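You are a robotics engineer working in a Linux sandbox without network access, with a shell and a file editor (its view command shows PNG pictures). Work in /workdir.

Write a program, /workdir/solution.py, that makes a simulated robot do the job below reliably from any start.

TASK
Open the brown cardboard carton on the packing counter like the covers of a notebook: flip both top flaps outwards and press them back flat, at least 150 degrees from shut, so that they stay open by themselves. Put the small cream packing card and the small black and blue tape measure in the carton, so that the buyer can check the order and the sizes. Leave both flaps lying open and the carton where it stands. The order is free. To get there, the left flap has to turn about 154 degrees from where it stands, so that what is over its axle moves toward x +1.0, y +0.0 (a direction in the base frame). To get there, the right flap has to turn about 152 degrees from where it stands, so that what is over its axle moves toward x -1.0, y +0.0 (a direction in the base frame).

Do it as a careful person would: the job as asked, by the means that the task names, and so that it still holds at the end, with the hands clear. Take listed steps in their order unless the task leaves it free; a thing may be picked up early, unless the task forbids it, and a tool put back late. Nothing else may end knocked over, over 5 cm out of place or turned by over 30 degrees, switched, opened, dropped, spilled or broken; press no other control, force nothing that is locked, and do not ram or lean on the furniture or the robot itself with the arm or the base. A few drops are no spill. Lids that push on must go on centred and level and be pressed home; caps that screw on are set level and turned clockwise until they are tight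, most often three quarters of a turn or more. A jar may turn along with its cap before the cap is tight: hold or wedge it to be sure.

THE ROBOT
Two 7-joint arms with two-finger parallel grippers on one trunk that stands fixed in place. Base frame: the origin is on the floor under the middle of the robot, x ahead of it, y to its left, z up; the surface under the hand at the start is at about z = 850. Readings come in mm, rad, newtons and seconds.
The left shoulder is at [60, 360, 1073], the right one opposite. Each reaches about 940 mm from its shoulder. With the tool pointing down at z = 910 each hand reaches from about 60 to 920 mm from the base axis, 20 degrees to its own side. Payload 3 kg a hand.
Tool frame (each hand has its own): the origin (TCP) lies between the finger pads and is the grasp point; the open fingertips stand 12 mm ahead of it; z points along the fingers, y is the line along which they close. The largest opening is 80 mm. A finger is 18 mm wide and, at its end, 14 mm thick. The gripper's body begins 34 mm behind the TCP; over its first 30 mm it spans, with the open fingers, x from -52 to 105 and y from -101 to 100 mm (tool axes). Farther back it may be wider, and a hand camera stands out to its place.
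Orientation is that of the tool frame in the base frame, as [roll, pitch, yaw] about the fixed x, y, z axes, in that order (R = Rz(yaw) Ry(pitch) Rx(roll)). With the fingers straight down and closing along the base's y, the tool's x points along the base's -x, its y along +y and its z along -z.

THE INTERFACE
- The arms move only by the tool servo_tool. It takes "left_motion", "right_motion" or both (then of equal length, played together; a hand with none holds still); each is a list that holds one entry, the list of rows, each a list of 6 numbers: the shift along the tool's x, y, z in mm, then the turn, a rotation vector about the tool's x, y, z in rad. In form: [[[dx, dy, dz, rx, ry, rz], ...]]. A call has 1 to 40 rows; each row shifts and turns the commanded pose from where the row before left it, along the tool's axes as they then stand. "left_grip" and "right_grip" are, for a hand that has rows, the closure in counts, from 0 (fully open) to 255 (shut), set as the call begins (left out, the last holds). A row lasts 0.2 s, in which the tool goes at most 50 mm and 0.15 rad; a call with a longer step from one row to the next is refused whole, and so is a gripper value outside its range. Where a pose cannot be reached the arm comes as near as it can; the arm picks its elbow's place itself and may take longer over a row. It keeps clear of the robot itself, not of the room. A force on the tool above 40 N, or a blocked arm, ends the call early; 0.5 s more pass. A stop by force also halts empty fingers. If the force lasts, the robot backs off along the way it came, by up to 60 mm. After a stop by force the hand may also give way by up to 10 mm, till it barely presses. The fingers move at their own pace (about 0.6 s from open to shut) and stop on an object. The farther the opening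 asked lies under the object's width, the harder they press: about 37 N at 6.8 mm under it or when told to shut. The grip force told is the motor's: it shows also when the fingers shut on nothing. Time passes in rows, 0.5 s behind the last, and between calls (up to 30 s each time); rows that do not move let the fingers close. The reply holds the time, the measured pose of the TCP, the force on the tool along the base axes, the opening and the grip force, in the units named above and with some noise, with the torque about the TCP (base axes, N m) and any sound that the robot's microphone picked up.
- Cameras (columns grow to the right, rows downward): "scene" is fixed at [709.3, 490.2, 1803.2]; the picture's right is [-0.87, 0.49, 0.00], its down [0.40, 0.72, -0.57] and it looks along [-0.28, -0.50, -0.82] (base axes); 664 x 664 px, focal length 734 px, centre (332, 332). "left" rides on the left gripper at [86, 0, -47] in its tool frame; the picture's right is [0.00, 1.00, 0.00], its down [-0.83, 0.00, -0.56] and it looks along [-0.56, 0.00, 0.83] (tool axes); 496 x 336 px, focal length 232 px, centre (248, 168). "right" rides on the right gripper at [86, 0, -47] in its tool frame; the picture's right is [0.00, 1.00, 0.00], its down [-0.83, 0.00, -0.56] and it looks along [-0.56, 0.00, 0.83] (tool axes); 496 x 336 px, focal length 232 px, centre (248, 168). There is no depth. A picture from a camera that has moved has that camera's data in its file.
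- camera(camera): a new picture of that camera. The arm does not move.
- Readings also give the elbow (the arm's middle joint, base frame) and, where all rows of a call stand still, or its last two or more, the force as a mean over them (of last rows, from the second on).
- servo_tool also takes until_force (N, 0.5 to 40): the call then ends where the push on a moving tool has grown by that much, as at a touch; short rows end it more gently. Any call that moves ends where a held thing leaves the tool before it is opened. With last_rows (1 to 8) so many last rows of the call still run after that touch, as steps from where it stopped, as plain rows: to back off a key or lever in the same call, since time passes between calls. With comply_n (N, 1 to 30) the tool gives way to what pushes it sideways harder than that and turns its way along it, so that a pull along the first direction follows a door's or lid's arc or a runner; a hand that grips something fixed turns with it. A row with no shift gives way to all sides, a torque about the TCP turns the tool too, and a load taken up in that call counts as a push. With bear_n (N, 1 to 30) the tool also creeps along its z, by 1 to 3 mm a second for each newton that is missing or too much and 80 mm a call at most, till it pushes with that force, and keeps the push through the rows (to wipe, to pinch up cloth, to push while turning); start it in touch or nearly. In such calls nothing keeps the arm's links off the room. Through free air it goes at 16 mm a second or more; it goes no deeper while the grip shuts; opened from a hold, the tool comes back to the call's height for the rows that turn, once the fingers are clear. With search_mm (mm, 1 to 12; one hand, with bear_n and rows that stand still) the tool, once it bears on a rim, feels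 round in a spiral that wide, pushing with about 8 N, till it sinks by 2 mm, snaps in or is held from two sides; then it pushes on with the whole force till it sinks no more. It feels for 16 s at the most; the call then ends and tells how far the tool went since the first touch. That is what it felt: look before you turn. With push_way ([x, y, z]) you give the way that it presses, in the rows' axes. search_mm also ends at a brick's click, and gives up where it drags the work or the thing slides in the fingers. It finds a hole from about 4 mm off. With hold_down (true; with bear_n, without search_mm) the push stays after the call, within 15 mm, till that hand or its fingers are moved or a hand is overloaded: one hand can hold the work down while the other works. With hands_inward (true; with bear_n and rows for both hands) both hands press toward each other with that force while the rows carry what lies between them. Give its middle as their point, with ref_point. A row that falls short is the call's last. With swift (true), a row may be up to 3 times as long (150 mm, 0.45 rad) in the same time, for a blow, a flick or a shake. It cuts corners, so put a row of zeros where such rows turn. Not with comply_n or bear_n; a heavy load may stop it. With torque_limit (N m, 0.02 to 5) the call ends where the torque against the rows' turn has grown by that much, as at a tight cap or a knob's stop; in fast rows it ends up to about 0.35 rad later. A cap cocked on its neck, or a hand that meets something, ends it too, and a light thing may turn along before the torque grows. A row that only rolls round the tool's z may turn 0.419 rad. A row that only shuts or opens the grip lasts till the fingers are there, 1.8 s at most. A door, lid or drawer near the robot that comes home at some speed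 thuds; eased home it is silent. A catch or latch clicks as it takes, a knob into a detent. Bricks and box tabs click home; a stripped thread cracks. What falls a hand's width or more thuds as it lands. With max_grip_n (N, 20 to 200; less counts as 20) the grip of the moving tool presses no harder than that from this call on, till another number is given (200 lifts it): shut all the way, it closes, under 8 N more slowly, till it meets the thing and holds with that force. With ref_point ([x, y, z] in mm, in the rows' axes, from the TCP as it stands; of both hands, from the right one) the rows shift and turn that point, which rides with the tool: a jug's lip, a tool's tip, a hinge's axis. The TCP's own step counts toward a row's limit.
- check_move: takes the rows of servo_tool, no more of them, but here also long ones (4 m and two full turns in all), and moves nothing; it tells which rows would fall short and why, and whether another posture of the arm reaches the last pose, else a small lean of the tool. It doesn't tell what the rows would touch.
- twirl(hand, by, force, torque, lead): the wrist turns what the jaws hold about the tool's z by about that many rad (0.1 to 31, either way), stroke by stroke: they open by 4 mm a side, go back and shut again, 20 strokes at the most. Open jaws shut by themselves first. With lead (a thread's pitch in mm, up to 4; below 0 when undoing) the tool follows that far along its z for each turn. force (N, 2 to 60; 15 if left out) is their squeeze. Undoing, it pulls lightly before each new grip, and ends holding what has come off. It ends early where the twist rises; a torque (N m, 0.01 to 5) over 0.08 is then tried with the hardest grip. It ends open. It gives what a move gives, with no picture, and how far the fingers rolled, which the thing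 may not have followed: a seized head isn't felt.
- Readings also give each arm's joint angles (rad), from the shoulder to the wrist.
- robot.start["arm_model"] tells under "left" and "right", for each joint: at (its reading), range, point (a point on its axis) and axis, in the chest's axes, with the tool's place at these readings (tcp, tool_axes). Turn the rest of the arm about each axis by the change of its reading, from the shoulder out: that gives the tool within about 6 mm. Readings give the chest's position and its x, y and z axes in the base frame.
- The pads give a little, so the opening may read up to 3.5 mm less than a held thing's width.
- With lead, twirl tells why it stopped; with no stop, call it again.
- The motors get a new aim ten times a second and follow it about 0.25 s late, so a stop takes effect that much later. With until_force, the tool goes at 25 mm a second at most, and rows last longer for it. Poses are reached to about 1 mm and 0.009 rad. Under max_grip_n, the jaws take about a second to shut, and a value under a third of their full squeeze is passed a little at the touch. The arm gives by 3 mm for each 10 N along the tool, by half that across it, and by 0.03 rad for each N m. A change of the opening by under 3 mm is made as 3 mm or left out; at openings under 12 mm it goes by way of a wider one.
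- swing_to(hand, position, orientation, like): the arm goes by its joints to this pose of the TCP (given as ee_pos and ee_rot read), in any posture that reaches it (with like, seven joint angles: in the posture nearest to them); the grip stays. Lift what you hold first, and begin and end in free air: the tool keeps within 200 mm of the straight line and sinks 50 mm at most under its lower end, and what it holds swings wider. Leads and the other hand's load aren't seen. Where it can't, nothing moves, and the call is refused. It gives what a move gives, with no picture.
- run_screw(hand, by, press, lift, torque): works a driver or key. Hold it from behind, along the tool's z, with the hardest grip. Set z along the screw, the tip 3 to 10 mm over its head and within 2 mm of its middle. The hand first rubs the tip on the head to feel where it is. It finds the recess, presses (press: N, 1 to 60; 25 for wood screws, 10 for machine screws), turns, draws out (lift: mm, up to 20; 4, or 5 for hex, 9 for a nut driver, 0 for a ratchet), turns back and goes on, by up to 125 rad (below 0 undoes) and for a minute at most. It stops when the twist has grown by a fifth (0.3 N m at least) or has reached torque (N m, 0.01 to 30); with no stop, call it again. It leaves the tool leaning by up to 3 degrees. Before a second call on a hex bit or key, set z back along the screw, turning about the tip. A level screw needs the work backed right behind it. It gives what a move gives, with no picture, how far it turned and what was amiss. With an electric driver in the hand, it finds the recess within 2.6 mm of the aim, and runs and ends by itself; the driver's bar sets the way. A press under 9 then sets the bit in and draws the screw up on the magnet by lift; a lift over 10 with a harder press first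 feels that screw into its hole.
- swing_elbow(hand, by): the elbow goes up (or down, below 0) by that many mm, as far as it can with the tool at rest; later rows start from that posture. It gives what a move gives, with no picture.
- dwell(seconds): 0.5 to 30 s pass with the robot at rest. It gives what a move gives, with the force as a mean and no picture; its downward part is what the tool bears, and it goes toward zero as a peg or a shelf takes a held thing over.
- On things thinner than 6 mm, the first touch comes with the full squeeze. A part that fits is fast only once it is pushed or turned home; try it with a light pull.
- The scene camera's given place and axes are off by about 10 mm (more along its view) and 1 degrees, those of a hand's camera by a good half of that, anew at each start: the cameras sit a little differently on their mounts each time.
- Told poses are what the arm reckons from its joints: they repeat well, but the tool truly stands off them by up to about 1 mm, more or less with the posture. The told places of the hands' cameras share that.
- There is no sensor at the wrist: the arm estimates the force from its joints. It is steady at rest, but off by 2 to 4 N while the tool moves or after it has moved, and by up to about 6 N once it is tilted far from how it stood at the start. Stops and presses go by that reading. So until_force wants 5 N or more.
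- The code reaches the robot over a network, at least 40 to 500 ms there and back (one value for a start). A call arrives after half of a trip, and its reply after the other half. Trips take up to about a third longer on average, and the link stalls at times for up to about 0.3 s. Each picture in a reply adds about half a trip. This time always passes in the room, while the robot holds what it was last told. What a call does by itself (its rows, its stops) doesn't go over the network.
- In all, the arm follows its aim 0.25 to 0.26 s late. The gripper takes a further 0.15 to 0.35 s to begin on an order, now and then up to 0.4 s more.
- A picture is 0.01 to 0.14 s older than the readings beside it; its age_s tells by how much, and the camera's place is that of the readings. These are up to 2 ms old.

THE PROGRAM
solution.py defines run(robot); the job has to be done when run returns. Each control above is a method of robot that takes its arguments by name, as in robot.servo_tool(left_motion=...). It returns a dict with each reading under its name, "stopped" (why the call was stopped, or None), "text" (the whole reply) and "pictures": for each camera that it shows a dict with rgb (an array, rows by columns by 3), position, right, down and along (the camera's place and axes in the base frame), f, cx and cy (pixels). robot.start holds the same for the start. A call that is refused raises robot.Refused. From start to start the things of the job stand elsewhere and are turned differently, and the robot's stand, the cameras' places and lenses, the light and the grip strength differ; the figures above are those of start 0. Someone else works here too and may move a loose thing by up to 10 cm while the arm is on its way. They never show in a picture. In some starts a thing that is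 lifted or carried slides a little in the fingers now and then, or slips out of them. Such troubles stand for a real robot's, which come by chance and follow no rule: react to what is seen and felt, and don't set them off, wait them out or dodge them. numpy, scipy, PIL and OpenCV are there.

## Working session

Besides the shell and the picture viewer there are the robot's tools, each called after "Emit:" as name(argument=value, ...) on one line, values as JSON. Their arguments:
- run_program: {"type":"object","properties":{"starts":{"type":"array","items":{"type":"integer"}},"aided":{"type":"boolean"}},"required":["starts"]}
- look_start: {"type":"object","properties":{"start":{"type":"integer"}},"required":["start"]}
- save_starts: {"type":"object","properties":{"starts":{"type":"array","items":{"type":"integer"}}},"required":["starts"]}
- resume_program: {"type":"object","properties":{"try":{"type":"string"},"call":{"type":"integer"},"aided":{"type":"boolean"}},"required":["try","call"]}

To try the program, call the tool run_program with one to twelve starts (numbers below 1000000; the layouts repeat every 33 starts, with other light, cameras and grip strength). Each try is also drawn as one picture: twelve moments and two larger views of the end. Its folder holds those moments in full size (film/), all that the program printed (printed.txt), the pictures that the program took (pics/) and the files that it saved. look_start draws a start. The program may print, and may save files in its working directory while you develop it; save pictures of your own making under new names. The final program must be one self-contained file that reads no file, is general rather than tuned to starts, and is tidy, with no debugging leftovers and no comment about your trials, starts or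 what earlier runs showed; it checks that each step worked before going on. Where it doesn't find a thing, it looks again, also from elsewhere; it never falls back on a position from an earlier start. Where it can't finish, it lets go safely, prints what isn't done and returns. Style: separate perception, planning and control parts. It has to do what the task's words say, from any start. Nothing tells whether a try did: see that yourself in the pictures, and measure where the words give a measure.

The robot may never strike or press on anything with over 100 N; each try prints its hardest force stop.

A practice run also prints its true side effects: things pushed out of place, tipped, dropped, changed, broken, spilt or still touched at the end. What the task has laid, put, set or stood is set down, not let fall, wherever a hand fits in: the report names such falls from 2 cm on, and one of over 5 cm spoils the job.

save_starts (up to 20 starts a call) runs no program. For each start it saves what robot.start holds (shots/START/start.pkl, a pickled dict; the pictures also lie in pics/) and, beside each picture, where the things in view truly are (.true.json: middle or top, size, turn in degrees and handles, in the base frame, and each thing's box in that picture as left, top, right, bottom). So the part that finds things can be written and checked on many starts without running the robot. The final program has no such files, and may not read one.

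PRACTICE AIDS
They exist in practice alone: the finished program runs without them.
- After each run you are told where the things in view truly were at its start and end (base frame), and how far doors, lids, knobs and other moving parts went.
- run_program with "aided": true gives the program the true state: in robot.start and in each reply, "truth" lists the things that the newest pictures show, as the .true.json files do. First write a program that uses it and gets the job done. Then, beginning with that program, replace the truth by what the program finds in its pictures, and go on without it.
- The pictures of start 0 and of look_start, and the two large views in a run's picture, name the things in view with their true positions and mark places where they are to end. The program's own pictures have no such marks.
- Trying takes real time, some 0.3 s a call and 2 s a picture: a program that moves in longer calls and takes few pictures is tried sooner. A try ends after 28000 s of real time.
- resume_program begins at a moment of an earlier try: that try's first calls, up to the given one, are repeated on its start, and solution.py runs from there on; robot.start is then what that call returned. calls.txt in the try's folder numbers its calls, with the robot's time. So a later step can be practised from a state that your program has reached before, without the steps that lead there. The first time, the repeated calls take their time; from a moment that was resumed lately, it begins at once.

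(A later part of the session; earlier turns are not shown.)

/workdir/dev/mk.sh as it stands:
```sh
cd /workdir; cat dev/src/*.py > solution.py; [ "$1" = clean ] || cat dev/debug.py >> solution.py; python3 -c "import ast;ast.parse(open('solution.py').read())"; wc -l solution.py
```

Emit:
run_program(starts=[200,201,202,203,204,205,206,207,208,209,210,211], aided=false)

```text
start 200: the program ran to its end; ended at 254 s after 133 calls; force stops 0; side effects: none; picture: runs/059_start200/film.png
truly, at the start (base frame, mm): left flap middle [582.0, 50.0, 952.0], turned to 10.8 degrees (shut 0.0, open 170.0); right flap middle [458.0, 50.0, 954.0], turned to 12.9 degrees (shut 0.0, open 170.0); packing card middle [410.0, -370.0, 850.0], turned -90.0 degrees; unsealed red-marked Brivenn t-shirt carton middle [520.0, 50.0, 895.0], turned -180.0 degrees; tape measure middle [469.0, 274.0, 883.0], turned 171.0 degrees; rubber stamp middle [580.0, -280.0, 889.0], turned -90.0 degrees; lid middle [800.0, 150.0, 1060.0], turned -90.0 degrees; ink pad middle [760.0, -270.0, 858.0], turned -90.0 degrees; bagged t-shirt middle [518.0, 48.0, 917.0]; tape dispenser middle [810.0, -70.0, 886.0], turned -90.0 degrees; bagged t-shirt middle [519.0, 51.0, 892.0]; bagged t-shirt middle [520.0, 53.0, 867.0]; water bottle middle [800.0, 150.0, 956.0], turned -90.0 degrees
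truly, at the end (base frame, mm): left flap middle [693.0, 50.0, 952.0], turned to 169.0 degrees (shut 0.0, open 170.0); right flap middle [343.0, 50.0, 955.0], turned to 165.7 degrees (shut 0.0, open 170.0); packing card middle [522.0, -115.0, 888.0], turned 0.0 degrees; unsealed red-marked Brivenn t-shirt carton middle [517.0, 50.0, 895.0], turned -180.0 degrees; tape measure middle [518.0, 210.0, 887.0], turned 0.0 degrees; rubber stamp middle [580.0, -280.0, 889.0], turned -90.0 degrees
truly, parts that move: left flap turns from 0 (shut) to 170 (open) degrees: 10.8 at the start, 10.5 to 169 on the way, 169 at the end; right flap turns from 0 (shut) to 170 (open) degrees: 12.9 at the start, -0 to 165.7 on the way, 165.7 at the end; cash box key turns from 0 (shut) to 90 (open) degrees: 0 at the start, 0 to 0 on the way, 0 at the end; cash box lid turns from 0 (shut) to 105 (open) degrees: -0 at the start, -0 to -0 on the way, -0 at the end; top packing counter drawer slides from 0 (shut) to 488 (open) mm: 0 at the start, 0 to 0 on the way, 0 at the end
put the tape measure in: the tape is not where it was
Done.

start 201: the program ran to its end; ended at 280 s after 147 calls; force stops 0; side effects: none; picture: runs/059_start201/film.png
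truly, at the start (base frame, mm): left flap middle [667.0, 60.0, 952.0], turned to 10.8 degrees (shut 0.0, open 170.0); right flap middle [543.0, 56.0, 954.0], turned to 12.9 degrees (shut 0.0, open 170.0); packing card middle [460.0, -370.0, 850.0], turned -90.0 degrees; unsealed red-marked Brivenn t-shirt carton middle [605.0, 58.0, 895.0], turned -178.0 degrees; tape measure middle [425.0, 362.0, 883.0], turned 119.0 degrees; bagged t-shirt middle [603.0, 56.0, 917.0]; bagged t-shirt middle [604.0, 59.0, 892.0]; rubber stamp middle [630.0, -280.0, 889.0], turned -90.0 degrees; lid middle [850.0, 150.0, 1060.0], turned -90.0 degrees
truly, at the end (base frame, mm): left flap middle [776.0, 67.0, 952.0], turned to 169.1 degrees (shut 0.0, open 170.0); right flap middle [427.0, 50.0, 956.0], turned to 164.9 degrees (shut 0.0, open 170.0); packing card middle [615.0, -97.0, 892.0], turned 2.0 degrees; unsealed red-marked Brivenn t-shirt carton middle [601.0, 58.0, 895.0], turned -177.0 degrees; tape measure middle [592.0, 220.0, 887.0], turned 3.0 degrees; rubber stamp middle [630.0, -280.0, 889.0], turned -90.0 degrees
truly, parts that move: left flap turns from 0 (shut) to 170 (open) degrees: 10.8 at the start, 10.8 to 169.1 on the way, 169.1 at the end; right flap turns from 0 (shut) to 170 (open) degrees: 12.9 at the start, -0 to 164.9 on the way, 164.9 at the end; cash box key turns from 0 (shut) to 90 (open) degrees: 0 at the start, 0 to 0 on the way, 0 at the end; cash box lid turns from 0 (shut) to 105 (open) degrees: -0 at the start, -0 to -0 on the way, -0 at the end; top packing counter drawer slides from 0 (shut) to 488 (open) mm: 0 at the start, 0 to 0 on the way, 0 at the end
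Done.

start 202: the program ran to its end; ended at 272 s after 138 calls; force stops 0; side effects: none; picture: runs/059_start202/film.png
truly, at the start (base frame, mm): left flap middle [596.0, 57.0, 952.0], turned to 10.8 degrees (shut 0.0, open 170.0); right flap middle [472.0, 63.0, 954.0], turned to 12.9 degrees (shut 0.0, open 170.0); packing card middle [410.0, -420.0, 850.0], turned -90.0 degrees; unsealed red-marked Brivenn t-shirt carton middle [534.0, 60.0, 895.0], turned 177.0 degrees; tape measure middle [344.0, 210.0, 883.0], turned 18.0 degrees; lid middle [800.0, 100.0, 1060.0], turned -90.0 degrees; bagged t-shirt middle [532.0, 58.0, 917.0]; rubber stamp middle [580.0, -330.0, 889.0], turned -90.0 degrees; water bottle middle [800.0, 100.0, 956.0], turned -90.0 degrees; iron plug middle [885.0, 440.0, 1050.0], turned -90.0 degrees
truly, at the end (base frame, mm): left flap middle [707.0, 50.0, 953.0], turned to 167.8 degrees (shut 0.0, open 170.0); right flap middle [358.0, 71.0, 955.0], turned to 166.1 degrees (shut 0.0, open 170.0); packing card middle [557.0, -107.0, 888.0], turned -4.0 degrees; unsealed red-marked Brivenn t-shirt carton middle [532.0, 61.0, 895.0], turned 176.0 degrees; tape measure middle [542.0, 223.0, 887.0], turned -4.0 degrees; rubber stamp middle [580.0, -330.0, 889.0], turned -90.0 degrees
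truly, parts that move: left flap turns from 0 (shut) to 170 (open) degrees: 10.8 at the start, 10.8 to 167.8 on the way, 167.8 at the end; right flap turns from 0 (shut) to 170 (open) degrees: 12.9 at the start, -0 to 166.1 on the way, 166.1 at the end; cash box key turns from 0 (shut) to 90 (open) degrees: 0 at the start, 0 to 0 on the way, 0 at the end; cash box lid turns from 0 (shut) to 105 (open) degrees: -0 at the start, -0 to -0 on the way, -0 at the end; iron heat dial turns from 0 (shut) to 270 (open) degrees: 0 at the start, 0 to 0 on the way, 0 at the end; top packing counter drawer slides from 0 (shut) to 488 (open) mm: 0 at the start, 0 to 0 on the way, 0 at the end
Done.

start 203: the program ran to its end; ended at 266 s after 121 calls; force stops 0; side effects: packing card was let fall 2 cm into its place; picture: runs/059_start203/film.png
truly, at the start (base frame, mm): left flap middle [632.0, 68.0, 952.0], turned to 10.8 degrees (shut 0.0, open 170.0); right flap middle [532.0, -6.0, 954.0], turned to 12.9 degrees (shut 0.0, open 170.0); packing card middle [460.0, -370.0, 850.0], turned -90.0 degrees; unsealed red-marked Brivenn t-shirt carton middle [582.0, 31.0, 895.0], turned -144.0 degrees; tape measure middle [637.0, 382.0, 883.0], turned 116.0 degrees; lid middle [850.0, 150.0, 1060.0], turned -90.0 degrees; rubber stamp middle [630.0, -280.0, 889.0], turned -90.0 degrees; iron plug middle [935.0, 490.0, 1050.0], turned -90.0 degrees; water bottle middle [850.0, 150.0, 956.0], turned -90.0 degrees; bagged t-shirt middle [582.0, 28.0, 917.0]; tumbler middle [850.0, 270.0, 896.0], turned -90.0 degrees; pen pot middle [860.0, 410.0, 899.0], turned -90.0 degrees; bagged t-shirt middle [581.0, 31.0, 892.0]
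truly, at the end (base frame, mm): left flap middle [721.0, 133.0, 952.0], turned to 168.9 degrees (shut 0.0, open 170.0); right flap middle [439.0, -74.0, 954.0], turned to 166.3 degrees (shut 0.0, open 170.0); packing card middle [658.0, -113.0, 886.0], turned 36.0 degrees; unsealed red-marked Brivenn t-shirt carton middle [579.0, 30.0, 895.0], turned -144.0 degrees; tape measure middle [482.0, 161.0, 887.0], turned 36.0 degrees; rubber stamp middle [630.0, -280.0, 889.0], turned -90.0 degrees
truly, parts that move: left flap turns from 0 (shut) to 170 (open) degrees: 10.8 at the start, 10.8 to 168.9 on the way, 168.9 at the end; right flap turns from 0 (shut) to 170 (open) degrees: 12.9 at the start, -0 to 166.3 on the way, 166.3 at the end; cash box key turns from 0 (shut) to 90 (open) degrees: 0 at the start, 0 to 0 on the way, 0 at the end; cash box lid turns from 0 (shut) to 105 (open) degrees: -0 at the start, -0 to -0 on the way, -0 at the end; top packing counter drawer slides from 0 (shut) to 488 (open) mm: 0 at the start, 0 to 0 on the way, 0 at the end; iron heat dial turns from 0 (shut) to 270 (open) degrees: 0 at the start, 0 to 0 on the way, 0 at the end
Done.

start 204: the program ran to its end; ended at 284 s after 152 calls; force stops 0; side effects: none; picture: runs/059_start204/film.png
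truly, at the start (base frame, mm): left flap middle [645.0, 139.0, 952.0], turned to 10.8 degrees (shut 0.0, open 170.0); right flap middle [615.0, 19.0, 954.0], turned to 12.9 degrees (shut 0.0, open 170.0); packing card middle [510.0, -370.0, 850.0], turned -90.0 degrees; unsealed red-marked Brivenn t-shirt carton middle [630.0, 79.0, 895.0], turned -104.0 degrees; tape measure middle [633.0, 372.0, 883.0], turned 65.0 degrees; rubber stamp middle [680.0, -280.0, 889.0], turned -90.0 degrees; bagged t-shirt middle [631.0, 77.0, 917.0]; lid middle [900.0, 150.0, 1060.0], turned -90.0 degrees
truly, at the end (base frame, mm): left flap middle [671.0, 251.0, 955.0], turned to 165.9 degrees (shut 0.0, open 170.0); right flap middle [589.0, -89.0, 951.0], turned to 169.4 degrees (shut 0.0, open 170.0); packing card middle [772.0, 36.0, 890.0], turned -104.0 degrees; unsealed red-marked Brivenn t-shirt carton middle [630.0, 81.0, 895.0], turned -104.0 degrees; tape measure middle [473.0, 119.0, 887.0], turned 75.0 degrees; rubber stamp middle [680.0, -280.0, 889.0], turned -90.0 degrees
truly, parts that move: left flap turns from 0 (shut) to 170 (open) degrees: 10.8 at the start, 3.4 to 165.9 on the way, 165.9 at the end; right flap turns from 0 (shut) to 170 (open) degrees: 12.9 at the start, 12.9 to 169.4 on the way, 169.4 at the end; cash box key turns from 0 (shut) to 90 (open) degrees: 0 at the start, 0 to 0 on the way, 0 at the end; top packing counter drawer slides from 0 (shut) to 488 (open) mm: 0 at the start, 0 to 0 on the way, 0 at the end; iron heat dial turns from 0 (shut) to 270 (open) degrees: 0 at the start, 0 to 0 on the way, 0 at the end; cash box lid turns from 0 (shut) to 105 (open) degrees: -0 at the start, -0 to -0 on the way, -0 at the end
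put the tape measure in: it has slipped out of the fingers
Done.

start 205: the program ran to its end; ended at 273 s after 136 calls; force stops 0; side effects: none; picture: runs/059_start205/film.png
truly, at the start (base frame, mm): left flap middle [648.0, 66.0, 952.0], turned to 10.8 degrees (shut 0.0, open 170.0); right flap middle [531.0, 108.0, 954.0], turned to 12.9 degrees (shut 0.0, open 170.0); packing card middle [460.0, -370.0, 850.0], turned -90.0 degrees; unsealed red-marked Brivenn t-shirt carton middle [590.0, 87.0, 895.0], turned 161.0 degrees; tape measure middle [541.0, 390.0, 883.0], turned -151.0 degrees; lid middle [850.0, 150.0, 1060.0], turned -90.0 degrees; bagged t-shirt middle [588.0, 86.0, 917.0]; rubber stamp middle [630.0, -280.0, 889.0], turned -90.0 degrees; bagged t-shirt middle [589.0, 88.0, 892.0]; water bottle middle [850.0, 150.0, 956.0], turned -90.0 degrees; bagged t-shirt middle [591.0, 90.0, 867.0]; tumbler middle [850.0, 270.0, 896.0], turned -90.0 degrees; pen pot middle [860.0, 410.0, 899.0], turned -90.0 degrees; ink pad middle [810.0, -270.0, 858.0], turned -90.0 degrees; tape dispenser middle [860.0, -70.0, 886.0], turned -90.0 degrees
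truly, at the end (base frame, mm): left flap middle [753.0, 29.0, 951.0], turned to 169.8 degrees (shut 0.0, open 170.0); right flap middle [423.0, 145.0, 955.0], turned to 166.1 degrees (shut 0.0, open 170.0); packing card middle [501.0, -57.0, 888.0], turned -19.0 degrees; unsealed red-marked Brivenn t-shirt carton middle [588.0, 87.0, 895.0], turned 161.0 degrees; tape measure middle [642.0, 242.0, 887.0], turned -19.0 degrees; rubber stamp middle [630.0, -280.0, 889.0], turned -90.0 degrees
truly, parts that move: left flap turns from 0 (shut) to 170 (open) degrees: 10.8 at the start, 10.8 to 169.8 on the way, 169.8 at the end; right flap turns from 0 (shut) to 170 (open) degrees: 12.9 at the start, 0.5 to 166.1 on the way, 166.1 at the end; cash box key turns from 0 (shut) to 90 (open) degrees: 0 at the start, 0 to 0 on the way, 0 at the end; cash box lid turns from 0 (shut) to 105 (open) degrees: -0 at the start, -0 to -0 on the way, -0 at the end; iron heat dial turns from 0 (shut) to 270 (open) degrees: 0 at the start, 0 to 0 on the way, 0 at the end; top packing counter drawer slides from 0 (shut) to 488 (open) mm: 0 at the start, 0 to 0 on the way, 0 at the end
Done.

start 206: the program ran to its end; ended at 260 s after 134 calls; force stops 0; side effects: none; picture: runs/059_start206/film.png
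truly, at the start (base frame, mm): left flap middle [492.0, 30.0, 952.0], turned to 10.8 degrees (shut 0.0, open 170.0); right flap middle [406.0, 119.0, 954.0], turned to 12.9 degrees (shut 0.0, open 170.0); packing card middle [360.0, -370.0, 850.0], turned -90.0 degrees; unsealed red-marked Brivenn t-shirt carton middle [449.0, 74.0, 895.0], turned 134.0 degrees; tape measure middle [640.0, 385.0, 883.0], turned -116.0 degrees; lid middle [750.0, 150.0, 1060.0], turned -90.0 degrees; iron plug middle [835.0, 490.0, 1050.0], turned -90.0 degrees; pen pot middle [760.0, 410.0, 899.0], turned -90.0 degrees; bagged t-shirt middle [446.0, 74.0, 917.0]; tumbler middle [750.0, 270.0, 896.0], turned -90.0 degrees; water bottle middle [750.0, 150.0, 956.0], turned -90.0 degrees; rubber stamp middle [530.0, -280.0, 889.0], turned -90.0 degrees; bagged t-shirt middle [449.0, 75.0, 892.0]; iron cord middle [774.0, 525.0, 901.0]; handkerchief middle [429.0, 632.0, 863.0], its own corners [[604.0, 448.0, 865.0], [608.0, 785.0, 862.0], [273.0, 802.0, 864.0], [269.0, 465.0, 863.0]], 100% lying open; bagged t-shirt middle [451.0, 76.0, 867.0]
truly, at the end (base frame, mm): left flap middle [570.0, -52.0, 952.0], turned to 169.1 degrees (shut 0.0, open 170.0); right flap middle [327.0, 200.0, 955.0], turned to 166.1 degrees (shut 0.0, open 170.0); packing card middle [306.0, -17.0, 889.0], turned -46.0 degrees; unsealed red-marked Brivenn t-shirt carton middle [448.0, 75.0, 895.0], turned 134.0 degrees; tape measure middle [565.0, 187.0, 887.0], turned -45.0 degrees
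truly, parts that move: left flap turns from 0 (shut) to 170 (open) degrees: 10.8 at the start, 10.8 to 169.1 on the way, 169.1 at the end; right flap turns from 0 (shut) to 170 (open) degrees: 12.9 at the start, 0.6 to 166.1 on the way, 166.1 at the end; cash box key turns from 0 (shut) to 90 (open) degrees: 0 at the start, 0 to 0 on the way, 0 at the end; cash box lid turns from 0 (shut) to 105 (open) degrees: -0 at the start, -0 to -0 on the way, -0 at the end; iron heat dial turns from 0 (shut) to 270 (open) degrees: 0 at the start, 0 to 0 on the way, 0 at the end; top packing counter drawer slides from 0 (shut) to 488 (open) mm: 0 at the start, 0 to 0 on the way, 0 at the end
Done.

start 207: the program ran to its end; ended at 222 s after 117 calls; force stops 0; side effects: none; picture: runs/059_start207/film.png
truly, at the start (base frame, mm): left flap middle [570.0, 160.0, 952.0], turned to 10.8 degrees (shut 0.0, open 170.0); right flap middle [452.0, 120.0, 954.0], turned to 12.9 degrees (shut 0.0, open 170.0); packing card middle [410.0, -270.0, 850.0], turned -90.0 degrees; unsealed red-marked Brivenn t-shirt carton middle [511.0, 140.0, 895.0], turned -161.0 degrees; tape measure middle [523.0, 477.0, 883.0], turned 178.0 degrees; rubber stamp middle [580.0, -180.0, 889.0], turned -90.0 degrees; bagged t-shirt middle [510.0, 137.0, 917.0]; bagged t-shirt middle [510.0, 140.0, 892.0]; ink pad middle [760.0, -170.0, 858.0], turned -90.0 degrees; bagged t-shirt middle [510.0, 143.0, 867.0]; lid middle [800.0, 250.0, 1060.0], turned -90.0 degrees
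truly, at the end (base frame, mm): left flap middle [674.0, 195.0, 952.0], turned to 169.3 degrees (shut 0.0, open 170.0); right flap middle [343.0, 84.0, 956.0], turned to 164.8 degrees (shut 0.0, open 170.0); packing card middle [528.0, -28.0, 888.0], turned 19.0 degrees; unsealed red-marked Brivenn t-shirt carton middle [508.0, 139.0, 895.0], turned -161.0 degrees; tape measure middle [457.0, 292.0, 887.0], turned -161.0 degrees; rubber stamp middle [580.0, -180.0, 889.0], turned -90.0 degrees
truly, parts that move: left flap turns from 0 (shut) to 170 (open) degrees: 10.8 at the start, 10.8 to 169.3 on the way, 169.3 at the end; right flap turns from 0 (shut) to 170 (open) degrees: 12.9 at the start, -0 to 164.8 on the way, 164.8 at the end; cash box key turns from 0 (shut) to 90 (open) degrees: 0 at the start, 0 to 0 on the way, 0 at the end; cash box lid turns from 0 (shut) to 105 (open) degrees: -0 at the start, -0 to -0 on the way, -0 at the end; top packing counter drawer slides from 0 (shut) to 488 (open) mm: 0 at the start, 0 to 0 on the way, 0 at the end
Done.

start 208: the program ran to its end; ended at 344 s after 148 calls; force stops 0; side effects: none; picture: runs/059_start208/film.png
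truly, at the start (base frame, mm): left flap middle [734.0, -36.0, 952.0], turned to 10.8 degrees (shut 0.0, open 170.0); right flap middle [610.0, -32.0, 954.0], turned to 12.9 degrees (shut 0.0, open 170.0); packing card middle [510.0, -420.0, 850.0], turned -90.0 degrees; unsealed red-marked Brivenn t-shirt carton middle [672.0, -34.0, 895.0], turned 178.0 degrees; tape measure middle [471.0, 299.0, 883.0], turned -10.0 degrees; bagged t-shirt middle [670.0, -36.0, 917.0]; rubber stamp middle [680.0, -330.0, 889.0], turned -90.0 degrees; lid middle [900.0, 100.0, 1060.0], turned -90.0 degrees; ink pad middle [860.0, -320.0, 858.0], turned -90.0 degrees
truly, at the end (base frame, mm): left flap middle [842.0, -44.0, 951.0], turned to 170.0 degrees (shut 0.0, open 170.0); right flap middle [492.0, -26.0, 955.0], turned to 165.6 degrees (shut 0.0, open 170.0); packing card middle [633.0, -198.0, 888.0], turned -3.0 degrees; unsealed red-marked Brivenn t-shirt carton middle [667.0, -35.0, 895.0], turned 177.0 degrees; tape measure middle [675.0, 130.0, 887.0], turned 177.0 degrees; rubber stamp middle [680.0, -330.0, 889.0], turned -90.0 degrees
truly, parts that move: left flap turns from 0 (shut) to 170 (open) degrees: 10.8 at the start, 10.8 to 170 on the way, 170 at the end; right flap turns from 0 (shut) to 170 (open) degrees: 12.9 at the start, 0.8 to 165.6 on the way, 165.6 at the end; cash box key turns from 0 (shut) to 90 (open) degrees: 0 at the start, 0 to 0 on the way, 0 at the end; cash box lid turns from 0 (shut) to 105 (open) degrees: -0 at the start, -0 to -0 on the way, -0 at the end; top packing counter drawer slides from 0 (shut) to 488 (open) mm: 0 at the start, 0 to 0 on the way, 0 at the end
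put the tape measure in: the tape is not where it was
Done.

start 209: the program ran to its end; ended at 278 s after 153 calls; force stops 0; side effects: none; picture: runs/059_start209/film.png
truly, at the start (base frame, mm): left flap middle [600.0, -29.0, 952.0], turned to 10.8 degrees (shut 0.0, open 170.0); right flap middle [536.0, 77.0, 954.0], turned to 12.9 degrees (shut 0.0, open 170.0); packing card middle [460.0, -370.0, 850.0], turned -90.0 degrees; unsealed red-marked Brivenn t-shirt carton middle [568.0, 24.0, 895.0], turned 121.0 degrees; tape measure middle [558.0, 361.0, 883.0], turned -73.0 degrees; rubber stamp middle [630.0, -280.0, 889.0], turned -90.0 degrees; bagged t-shirt middle [565.0, 25.0, 917.0]; ink pad middle [810.0, -270.0, 858.0], turned -90.0 degrees; bagged t-shirt middle [568.0, 25.0, 892.0]; cash box key middle [706.0, -509.0, 886.0], turned to 0.0 degrees (shut 0.0, open 90.0); cash box lid middle [791.0, -510.0, 913.0], turned to -0.0 degrees (shut 0.0, open 105.0); lid middle [850.0, 150.0, 1060.0], turned -90.0 degrees; bagged t-shirt middle [571.0, 25.0, 867.0]
truly, at the end (base frame, mm): left flap middle [657.0, -126.0, 953.0], turned to 167.8 degrees (shut 0.0, open 170.0); right flap middle [478.0, 175.0, 954.0], turned to 166.9 degrees (shut 0.0, open 170.0); packing card middle [428.0, -63.0, 888.0], turned -59.0 degrees; unsealed red-marked Brivenn t-shirt carton middle [567.0, 25.0, 895.0], turned 121.0 degrees; tape measure middle [706.0, 108.0, 887.0], turned -59.0 degrees; rubber stamp middle [630.0, -280.0, 889.0], turned -90.0 degrees
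truly, parts that move: left flap turns from 0 (shut) to 170 (open) degrees: 10.8 at the start, 10.8 to 167.8 on the way, 167.8 at the end; right flap turns from 0 (shut) to 170 (open) degrees: 12.9 at the start, 1 to 166.9 on the way, 166.9 at the end; cash box key turns from 0 (shut) to 90 (open) degrees: 0 at the start, 0 to 0 on the way, 0 at the end; cash box lid turns from 0 (shut) to 105 (open) degrees: -0 at the start, -0 to -0 on the way, -0 at the end; top packing counter drawer slides from 0 (shut) to 488 (open) mm: 0 at the start, 0 to 0 on the way, 0 at the end
put the card in: the card is not where it was
Done.

start 210: the program ran to its end; ended at 270 s after 141 calls; force stops 0; side effects: none; picture: runs/059_start210/film.png
truly, at the start (base frame, mm): left flap middle [684.0, -97.0, 952.0], turned to 10.8 degrees (shut 0.0, open 170.0); right flap middle [642.0, 20.0, 954.0], turned to 12.9 degrees (shut 0.0, open 170.0); packing card middle [560.0, -470.0, 850.0], turned -90.0 degrees; unsealed red-marked Brivenn t-shirt carton middle [663.0, -39.0, 895.0], turned 110.0 degrees; tape measure middle [706.0, 212.0, 883.0], turned 3.0 degrees
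truly, at the end (base frame, mm): left flap middle [719.0, -204.0, 952.0], turned to 168.9 degrees (shut 0.0, open 170.0); right flap middle [607.0, 127.0, 954.0], turned to 167.1 degrees (shut 0.0, open 170.0); packing card middle [508.0, -98.0, 888.0], turned -71.0 degrees; unsealed red-marked Brivenn t-shirt carton middle [663.0, -38.0, 895.0], turned 109.0 degrees; tape measure middle [816.0, 16.0, 887.0], turned 109.0 degrees
truly, parts that move: left flap turns from 0 (shut) to 170 (open) degrees: 10.8 at the start, 10.8 to 168.9 on the way, 168.9 at the end; right flap turns from 0 (shut) to 170 (open) degrees: 12.9 at the start, 1 to 167.1 on the way, 167.1 at the end; top packing counter drawer slides from 0 (shut) to 488 (open) mm: 0 at the start, 0 to 0 on the way, 0 at the end; cash box key turns from 0 (shut) to 90 (open) degrees: 0 at the start, 0 to 0 on the way, 0 at the end; cash box lid turns from 0 (shut) to 105 (open) degrees: -0 at the start, -0 to -0 on the way, -0 at the end
Done.

start 211: the program ran to its end; ended at 315 s after 172 calls; force stops 0; side effects: none; picture: runs/059_start211/film.png
truly, at the start (base frame, mm): left flap middle [639.0, 33.0, 952.0], turned to 10.8 degrees (shut 0.0, open 170.0); right flap middle [518.0, 4.0, 954.0], turned to 12.9 degrees (shut 0.0, open 170.0); packing card middle [410.0, -370.0, 850.0], turned -90.0 degrees; unsealed red-marked Brivenn t-shirt carton middle [579.0, 18.0, 895.0], turned -167.0 degrees; tape measure middle [409.0, 377.0, 883.0], turned -135.0 degrees; bagged t-shirt middle [578.0, 16.0, 917.0]; lid middle [800.0, 150.0, 1060.0], turned -90.0 degrees; rubber stamp middle [580.0, -280.0, 889.0], turned -90.0 degrees; bagged t-shirt middle [578.0,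 19.0, 892.0]; bagged t-shirt middle [579.0, 21.0, 867.0]
truly, at the end (base frame, mm): left flap middle [744.0, 58.0, 951.0], turned to 169.4 degrees (shut 0.0, open 170.0); right flap middle [404.0, -23.0, 955.0], turned to 165.6 degrees (shut 0.0, open 170.0); packing card middle [587.0, -149.0, 888.0], turned 13.0 degrees; unsealed red-marked Brivenn t-shirt carton middle [574.0, 17.0, 895.0], turned -167.0 degrees; tape measure middle [536.0, 174.0, 887.0], turned -169.0 degrees; rubber stamp middle [580.0, -280.0, 889.0], turned -90.0 degrees; lid middle [828.0, 154.0, 1060.0], turned -91.0 degrees
truly, parts that move: left flap turns from 0 (shut) to 170 (open) degrees: 10.8 at the start, 10.8 to 169.4 on the way, 169.4 at the end; right flap turns from 0 (shut) to 170 (open) degrees: 12.9 at the start, -0 to 165.6 on the way, 165.6 at the end; cash box key turns from 0 (shut) to 90 (open) degrees: 0 at the start, 0 to 0 on the way, 0 at the end; cash box lid turns from 0 (shut) to 105 (open) degrees: -0 at the start, -0 to -0 on the way, -0 at the end; top packing counter drawer slides from 0 (shut) to 488 (open) mm: 0 at the start, 0 to 0 on the way, 0 at the end
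put the card in: there is no room for the hand, or no arm reaches
put the card in: there is no room for the hand, or no arm reaches
put the card in: there is no room for the hand, or no arm reaches
Done.
```

View /workdir/runs/059_start203/film.png

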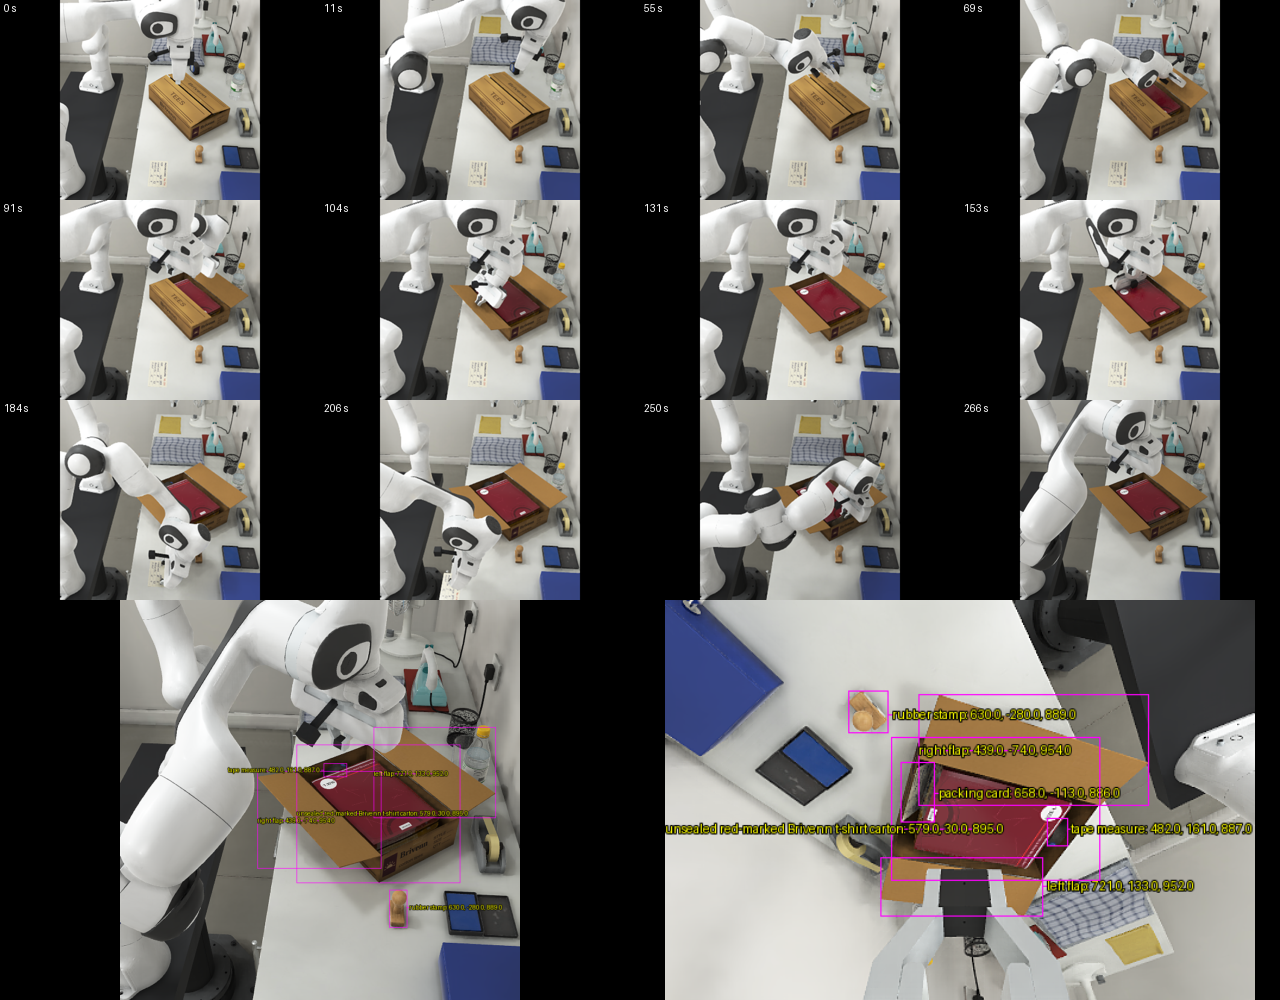

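View /workdir/runs/059_start211/film.png

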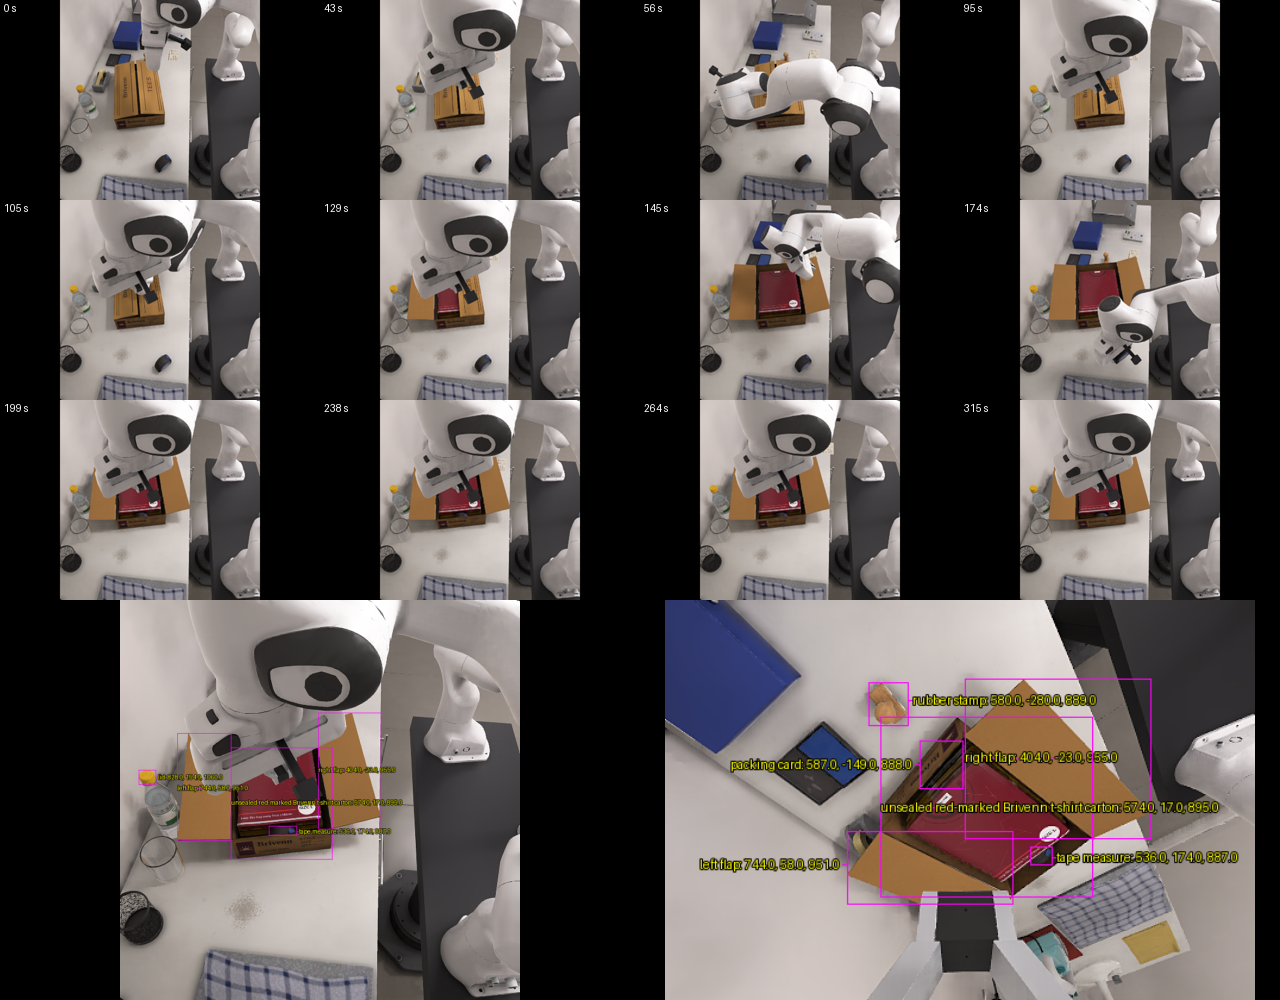

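```bash
cd /workdir; cp solution.py dev/old/solution_059.py; tail -32 runs/059_start203/calls.txt | cut -c1-220; ls runs/059_start203/pics | tail -12; cat dev/debug.py
```

```text
90 206.3 s servo_tool
91 206.8 s camera
92 207.7 s check_move
93 212.3 s servo_tool
94 212.9 s camera
95 218.6 s servo_tool
96 220.7 s servo_tool
97 222.9 s servo_tool
98 224.3 s servo_tool
99 224.8 s camera
100 227.1 s servo_tool
101 227.7 s check_move
102 234.3 s servo_tool
103 236.3 s servo_tool
104 236.8 s camera
105 238.0 s check_move
106 238.7 s check_move
107 239.2 s check_move
108 239.8 s check_move
109 240.3 s check_move
110 244.9 s servo_tool
111 250.3 s servo_tool
112 252.1 s servo_tool
113 254.5 s servo_tool
114 255.1 s camera
115 255.9 s check_move
116 258.1 s servo_tool
117 258.5 s check_move
118 262.3 s servo_tool
119 264.1 s servo_tool
120 264.6 s camera
121 265.3 s camera
116_right.json
116_right.png
122_right.json
122_right.png
128_left.json
128_left.png
139_right.json
139_right.png
146_left.json
146_left.png
147_right.json
147_right.png


# ---- dev only
import time as _time, os as _os
np.set_printoptions(precision=1, suppress=True, linewidth=200)
_LOG=open('log.txt','w'); _TR={}; _N=Counter()
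def _log(*a): print(*a,file=_LOG,flush=True)
class _Robot:
    def __init__(s,r): s.r=r; s.start=r.start; s.Refused=r.Refused; s.note(r.start); s.t=0
    def note(s,rep):
        t=rep.get('truth')
        if t:
            for x in (t.get('things',t) if isinstance(t,dict) else t): _TR[x['name']]=x
    def __getattr__(s,name):
        def call(**k):
            _N['all']+=1; rep=getattr(s.r,name)(**k); s.note(rep); _N[name]+=1
            if name=='check_move':
                if 'fall short' in rep['text']: _log('      check',rep['text'].split('(',1)[-1][:90].replace('\n',' '))
            elif name!='camera':
                hs=[h for h in HANDS if h+'_motion' in k or k.get('hand')==h]
                if len(hs)==1:
                    h=hs[0]; _log('      #%d %5.1f %s'%(_N['all'],rep['time'],h[0]),len(k.get(h+'_motion',[[]])[0]),np.array(rep[h+'_ee_pos']),'F',rep[h+'_ft_force'],'w',rep[h+'_gripper_width'],'q',np.array(rep[h+'_joint angles']),'ez',rep[h+'_elbow'][2],(rep['stopped'] or '')[:110],*[x for x in rep if 'sound' in x and rep[x]])
            return rep
        return call
def _T(k):
    r=[t for n,t in _TR.items() if k in n]; return r[0] if r else None
import pickle as _pk, dataclasses as _dc
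_REC=[]
_view=Arms.view
def _v(self,hand,reply):
    v=_view(self,hand,reply); v.tag=(_N['camera'],hand,self.opening(hand)); v.arms=self; return v
Arms.view=_v
def _plain(x):
    if _dc.is_dataclass(x): return (type(x).__name__,{f.name:_plain(getattr(x,f.name)) for f in _dc.fields(x)})
    return x
def _rec(name,views,a,r):
    _REC.append(dict(fn=name,views=[v.tag+tuple(v.arms.lenses[v.hand]) for v in views],args=[_plain(x) for x in a],res=_plain(r),truth=copy.deepcopy(_TR)))
def _wrap(name):
    f=globals()[name]
    def g(views,*a):
        t0=_time.time(); r=f(views,*a); s=''; _rec(name,views,a,r)
        if r and name=='find_carton':
            s=np.array([r.x,r.y,*np.degrees([r.yaw,r.plus_angle,r.minus_angle])]); t=_T('carton')
            if t: s=f"{s} err {np.array([r.x-t['centre'][0],r.y-t['centre'][1],np.degrees(folded(r.yaw-deg(t['yaw'])))])} true {_T('left flap')['now']} {_T('right flap')['now']}"
        elif r and name=='find_bottle':
            t=_T('water bottle'); s=f"{r.middle[:2]} true {t and (t['centre'],t['tilt'])}"
        elif r:
            t=_T('packing card' if name=='find_card' else 'tape measure'); s=f"{r.middle} {np.degrees(r.yaw):.0f} {getattr(r,'upright','')}"
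            if t: s+=f" err {np.array([*(r.middle-t['centre']),np.degrees(folded(r.yaw-deg(t['yaw']+90*(name=='find_card'))))])}"
        _log('   ','[%d]'%(len(_REC)-1),name,len(views),s or None,'%.1fs'%(_time.time()-t0)); return r
    globals()[name]=g
for _n in ('find_carton','find_card','find_tape','find_bottle'): _wrap(_n)
FINDERS.update(tape=find_tape,card=find_card,carton=find_carton,bottle=find_bottle)
_fh=find_held_card
def find_held_card(view,pose):
    r=_fh(view,pose); held=scooped_card(1); k=_T('packing card')
    _REC.append(dict(fn='find_held_card',views=[view.tag+tuple(view.arms.lenses[view.hand])],args=[tuple(pose),held],res=r,truth=copy.deepcopy(_TR)))
    f=lambda h:(pose.placed(h).mean(0),np.round(pose.placed(h)[:,2].min(),1))
    _log('    [%d] held'%(len(_REC)-1),'seen',*(f(r) if r is not None else [None]),'true',k and (k['centre'],k['foot_top_z'][0])); return r
_choose=Job.choose
def _c(self,plans,load=None):
    t0=_time.time(); p,r=_choose(self,plans,load); _log('    plan',p.hand,p.start.position,'z',np.round(p.start.axes[:,2],2).tolist(),'cost %.0f room %.0f open %.0f'%(p.cost,p.room,p.opening),'%.1fs'%(_time.time()-t0)); return p,r
Job.choose=_c
for _n in ('open_flap','put_tape','put_card','wipe_card','take_stock','shift_bottle'):
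    def _mk(n,f):
        def g(self,*a,**k):
            _log(n,*a)
            try: return f(self,*a,**k)
            except Setback as e: _log('  SETBACK',e); raise
        return g
    setattr(Job,_n,_mk(_n,getattr(Job,_n)))
_grip=Arms.grip
def _g(self,hand,opening):
    def show(tag):
        rep=self.robot.r.camera(camera='scene'); self.robot.note(rep); _N['camera']+=1; k=_T('packing card'); _log('    card',tag,k['centre'],k['tilt'],k['foot_top_z'])
    card=opening==AJAR and _TR and self.opening(hand)<5
    if card: show('before')
    _grip(self,hand,opening)
    if card: show('after')
Arms.grip=_g
_mv=Arms.move
def _m(self,hand,path,step=FAST,*a,**k):
    if _TR and len(path)==1 and step==SLOW and 8<self.opening(hand)<16:
        for p in path:
            _mv(self,hand,[p],step,*a,**k); rep=self.robot.r.camera(camera='scene'); self.robot.note(rep); _N['camera']+=1; c=_T('packing card'); _log('    card out',c['centre'],c['tilt'],c['foot_top_z'])
    else: _mv(self,hand,path,step,*a,**k)
Arms.move=_m
_run=run
def run(robot):
    t0=_time.time()
    try: _run(_Robot(robot))
    finally: _pk.dump(_REC,open('rec.pkl','wb'))
    _log('END',dict(_N),'%.0fs'%(_time.time()-t0))
```

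```bash
cd /workdir; sh dev/mk.sh; ls runs/059_start203/pics/*.png | tail -9
```

```text
2058 solution.py
runs/059_start203/pics/102_right.png
runs/059_start203/pics/108_right.png
runs/059_start203/pics/113_right.png
runs/059_start203/pics/116_right.png
runs/059_start203/pics/122_right.png
runs/059_start203/pics/128_left.png
runs/059_start203/pics/139_right.png
runs/059_start203/pics/146_left.png
runs/059_start203/pics/147_right.png
```

Emit:
run_program(starts=[203,211], aided=true)

```text
start 203: the program ran to its end; ended at 270 s after 124 calls; force stops 0; side effects: packing card was let fall 3 cm into its place; picture: runs/060_start203/film.png
truly, at the start (base frame, mm): left flap middle [632.0, 68.0, 952.0], turned to 10.8 degrees (shut 0.0, open 170.0); right flap middle [532.0, -6.0, 954.0], turned to 12.9 degrees (shut 0.0, open 170.0); packing card middle [460.0, -370.0, 850.0], turned -90.0 degrees; unsealed red-marked Brivenn t-shirt carton middle [582.0, 31.0, 895.0], turned -144.0 degrees; tape measure middle [637.0, 382.0, 883.0], turned 116.0 degrees; lid middle [850.0, 150.0, 1060.0], turned -90.0 degrees; rubber stamp middle [630.0, -280.0, 889.0], turned -90.0 degrees; iron plug middle [935.0, 490.0, 1050.0], turned -90.0 degrees; water bottle middle [850.0, 150.0, 956.0], turned -90.0 degrees; bagged t-shirt middle [582.0, 28.0, 917.0]; tumbler middle [850.0, 270.0, 896.0], turned -90.0 degrees; pen pot middle [860.0, 410.0, 899.0], turned -90.0 degrees; bagged t-shirt middle [581.0, 31.0, 892.0]
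truly, at the end (base frame, mm): left flap middle [721.0, 132.0, 951.0], turned to 170.0 degrees (shut 0.0, open 170.0); right flap middle [438.0, -75.0, 955.0], turned to 165.5 degrees (shut 0.0, open 170.0); packing card middle [656.0, -113.0, 885.0], turned 36.0 degrees; unsealed red-marked Brivenn t-shirt carton middle [579.0, 28.0, 895.0], turned -144.0 degrees; tape measure middle [481.0, 159.0, 887.0], turned 36.0 degrees; rubber stamp middle [630.0, -280.0, 889.0], turned -90.0 degrees
truly, parts that move: left flap turns from 0 (shut) to 170 (open) degrees: 10.8 at the start, 10.8 to 170 on the way, 170 at the end; right flap turns from 0 (shut) to 170 (open) degrees: 12.9 at the start, 0 to 165.5 on the way, 165.5 at the end; cash box key turns from 0 (shut) to 90 (open) degrees: 0 at the start, 0 to 0 on the way, 0 at the end; cash box lid turns from 0 (shut) to 105 (open) degrees: -0 at the start, -0 to -0 on the way, -0 at the end; top packing counter drawer slides from 0 (shut) to 488 (open) mm: 0 at the start, 0 to 0 on the way, 0 at the end; iron heat dial turns from 0 (shut) to 270 (open) degrees: 0 at the start, 0 to 0 on the way, 0 at the end
Done.

start 211: the program ran to its end; ended at 257 s after 138 calls; force stops 0; side effects: none; picture: runs/060_start211/film.png
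truly, at the start (base frame, mm): left flap middle [639.0, 33.0, 952.0], turned to 10.8 degrees (shut 0.0, open 170.0); right flap middle [518.0, 4.0, 954.0], turned to 12.9 degrees (shut 0.0, open 170.0); packing card middle [410.0, -370.0, 850.0], turned -90.0 degrees; unsealed red-marked Brivenn t-shirt carton middle [579.0, 18.0, 895.0], turned -167.0 degrees; tape measure middle [409.0, 377.0, 883.0], turned -135.0 degrees; bagged t-shirt middle [578.0, 16.0, 917.0]; lid middle [800.0, 150.0, 1060.0], turned -90.0 degrees; rubber stamp middle [580.0, -280.0, 889.0], turned -90.0 degrees; bagged t-shirt middle [578.0, 19.0, 892.0]; bagged t-shirt middle [579.0, 21.0, 867.0]
truly, at the end (base frame, mm): left flap middle [744.0, 57.0, 952.0], turned to 168.4 degrees (shut 0.0, open 170.0); right flap middle [404.0, -23.0, 955.0], turned to 165.4 degrees (shut 0.0, open 170.0); packing card middle [616.0, -143.0, 888.0], turned 13.0 degrees; unsealed red-marked Brivenn t-shirt carton middle [574.0, 17.0, 895.0], turned -167.0 degrees; tape measure middle [537.0, 174.0, 887.0], turned -169.0 degrees; rubber stamp middle [580.0, -280.0, 889.0], turned -90.0 degrees; lid middle [831.0, 153.0, 1060.0], turned -91.0 degrees
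truly, parts that move: left flap turns from 0 (shut) to 170 (open) degrees: 10.8 at the start, 10.8 to 168.4 on the way, 168.4 at the end; right flap turns from 0 (shut) to 170 (open) degrees: 12.9 at the start, 0 to 165.4 on the way, 165.4 at the end; cash box key turns from 0 (shut) to 90 (open) degrees: 0 at the start, 0 to 0 on the way, 0 at the end; cash box lid turns from 0 (shut) to 105 (open) degrees: -0 at the start, -0 to -0 on the way, -0 at the end; top packing counter drawer slides from 0 (shut) to 488 (open) mm: 0 at the start, 0 to 0 on the way, 0 at the end
Done.
```

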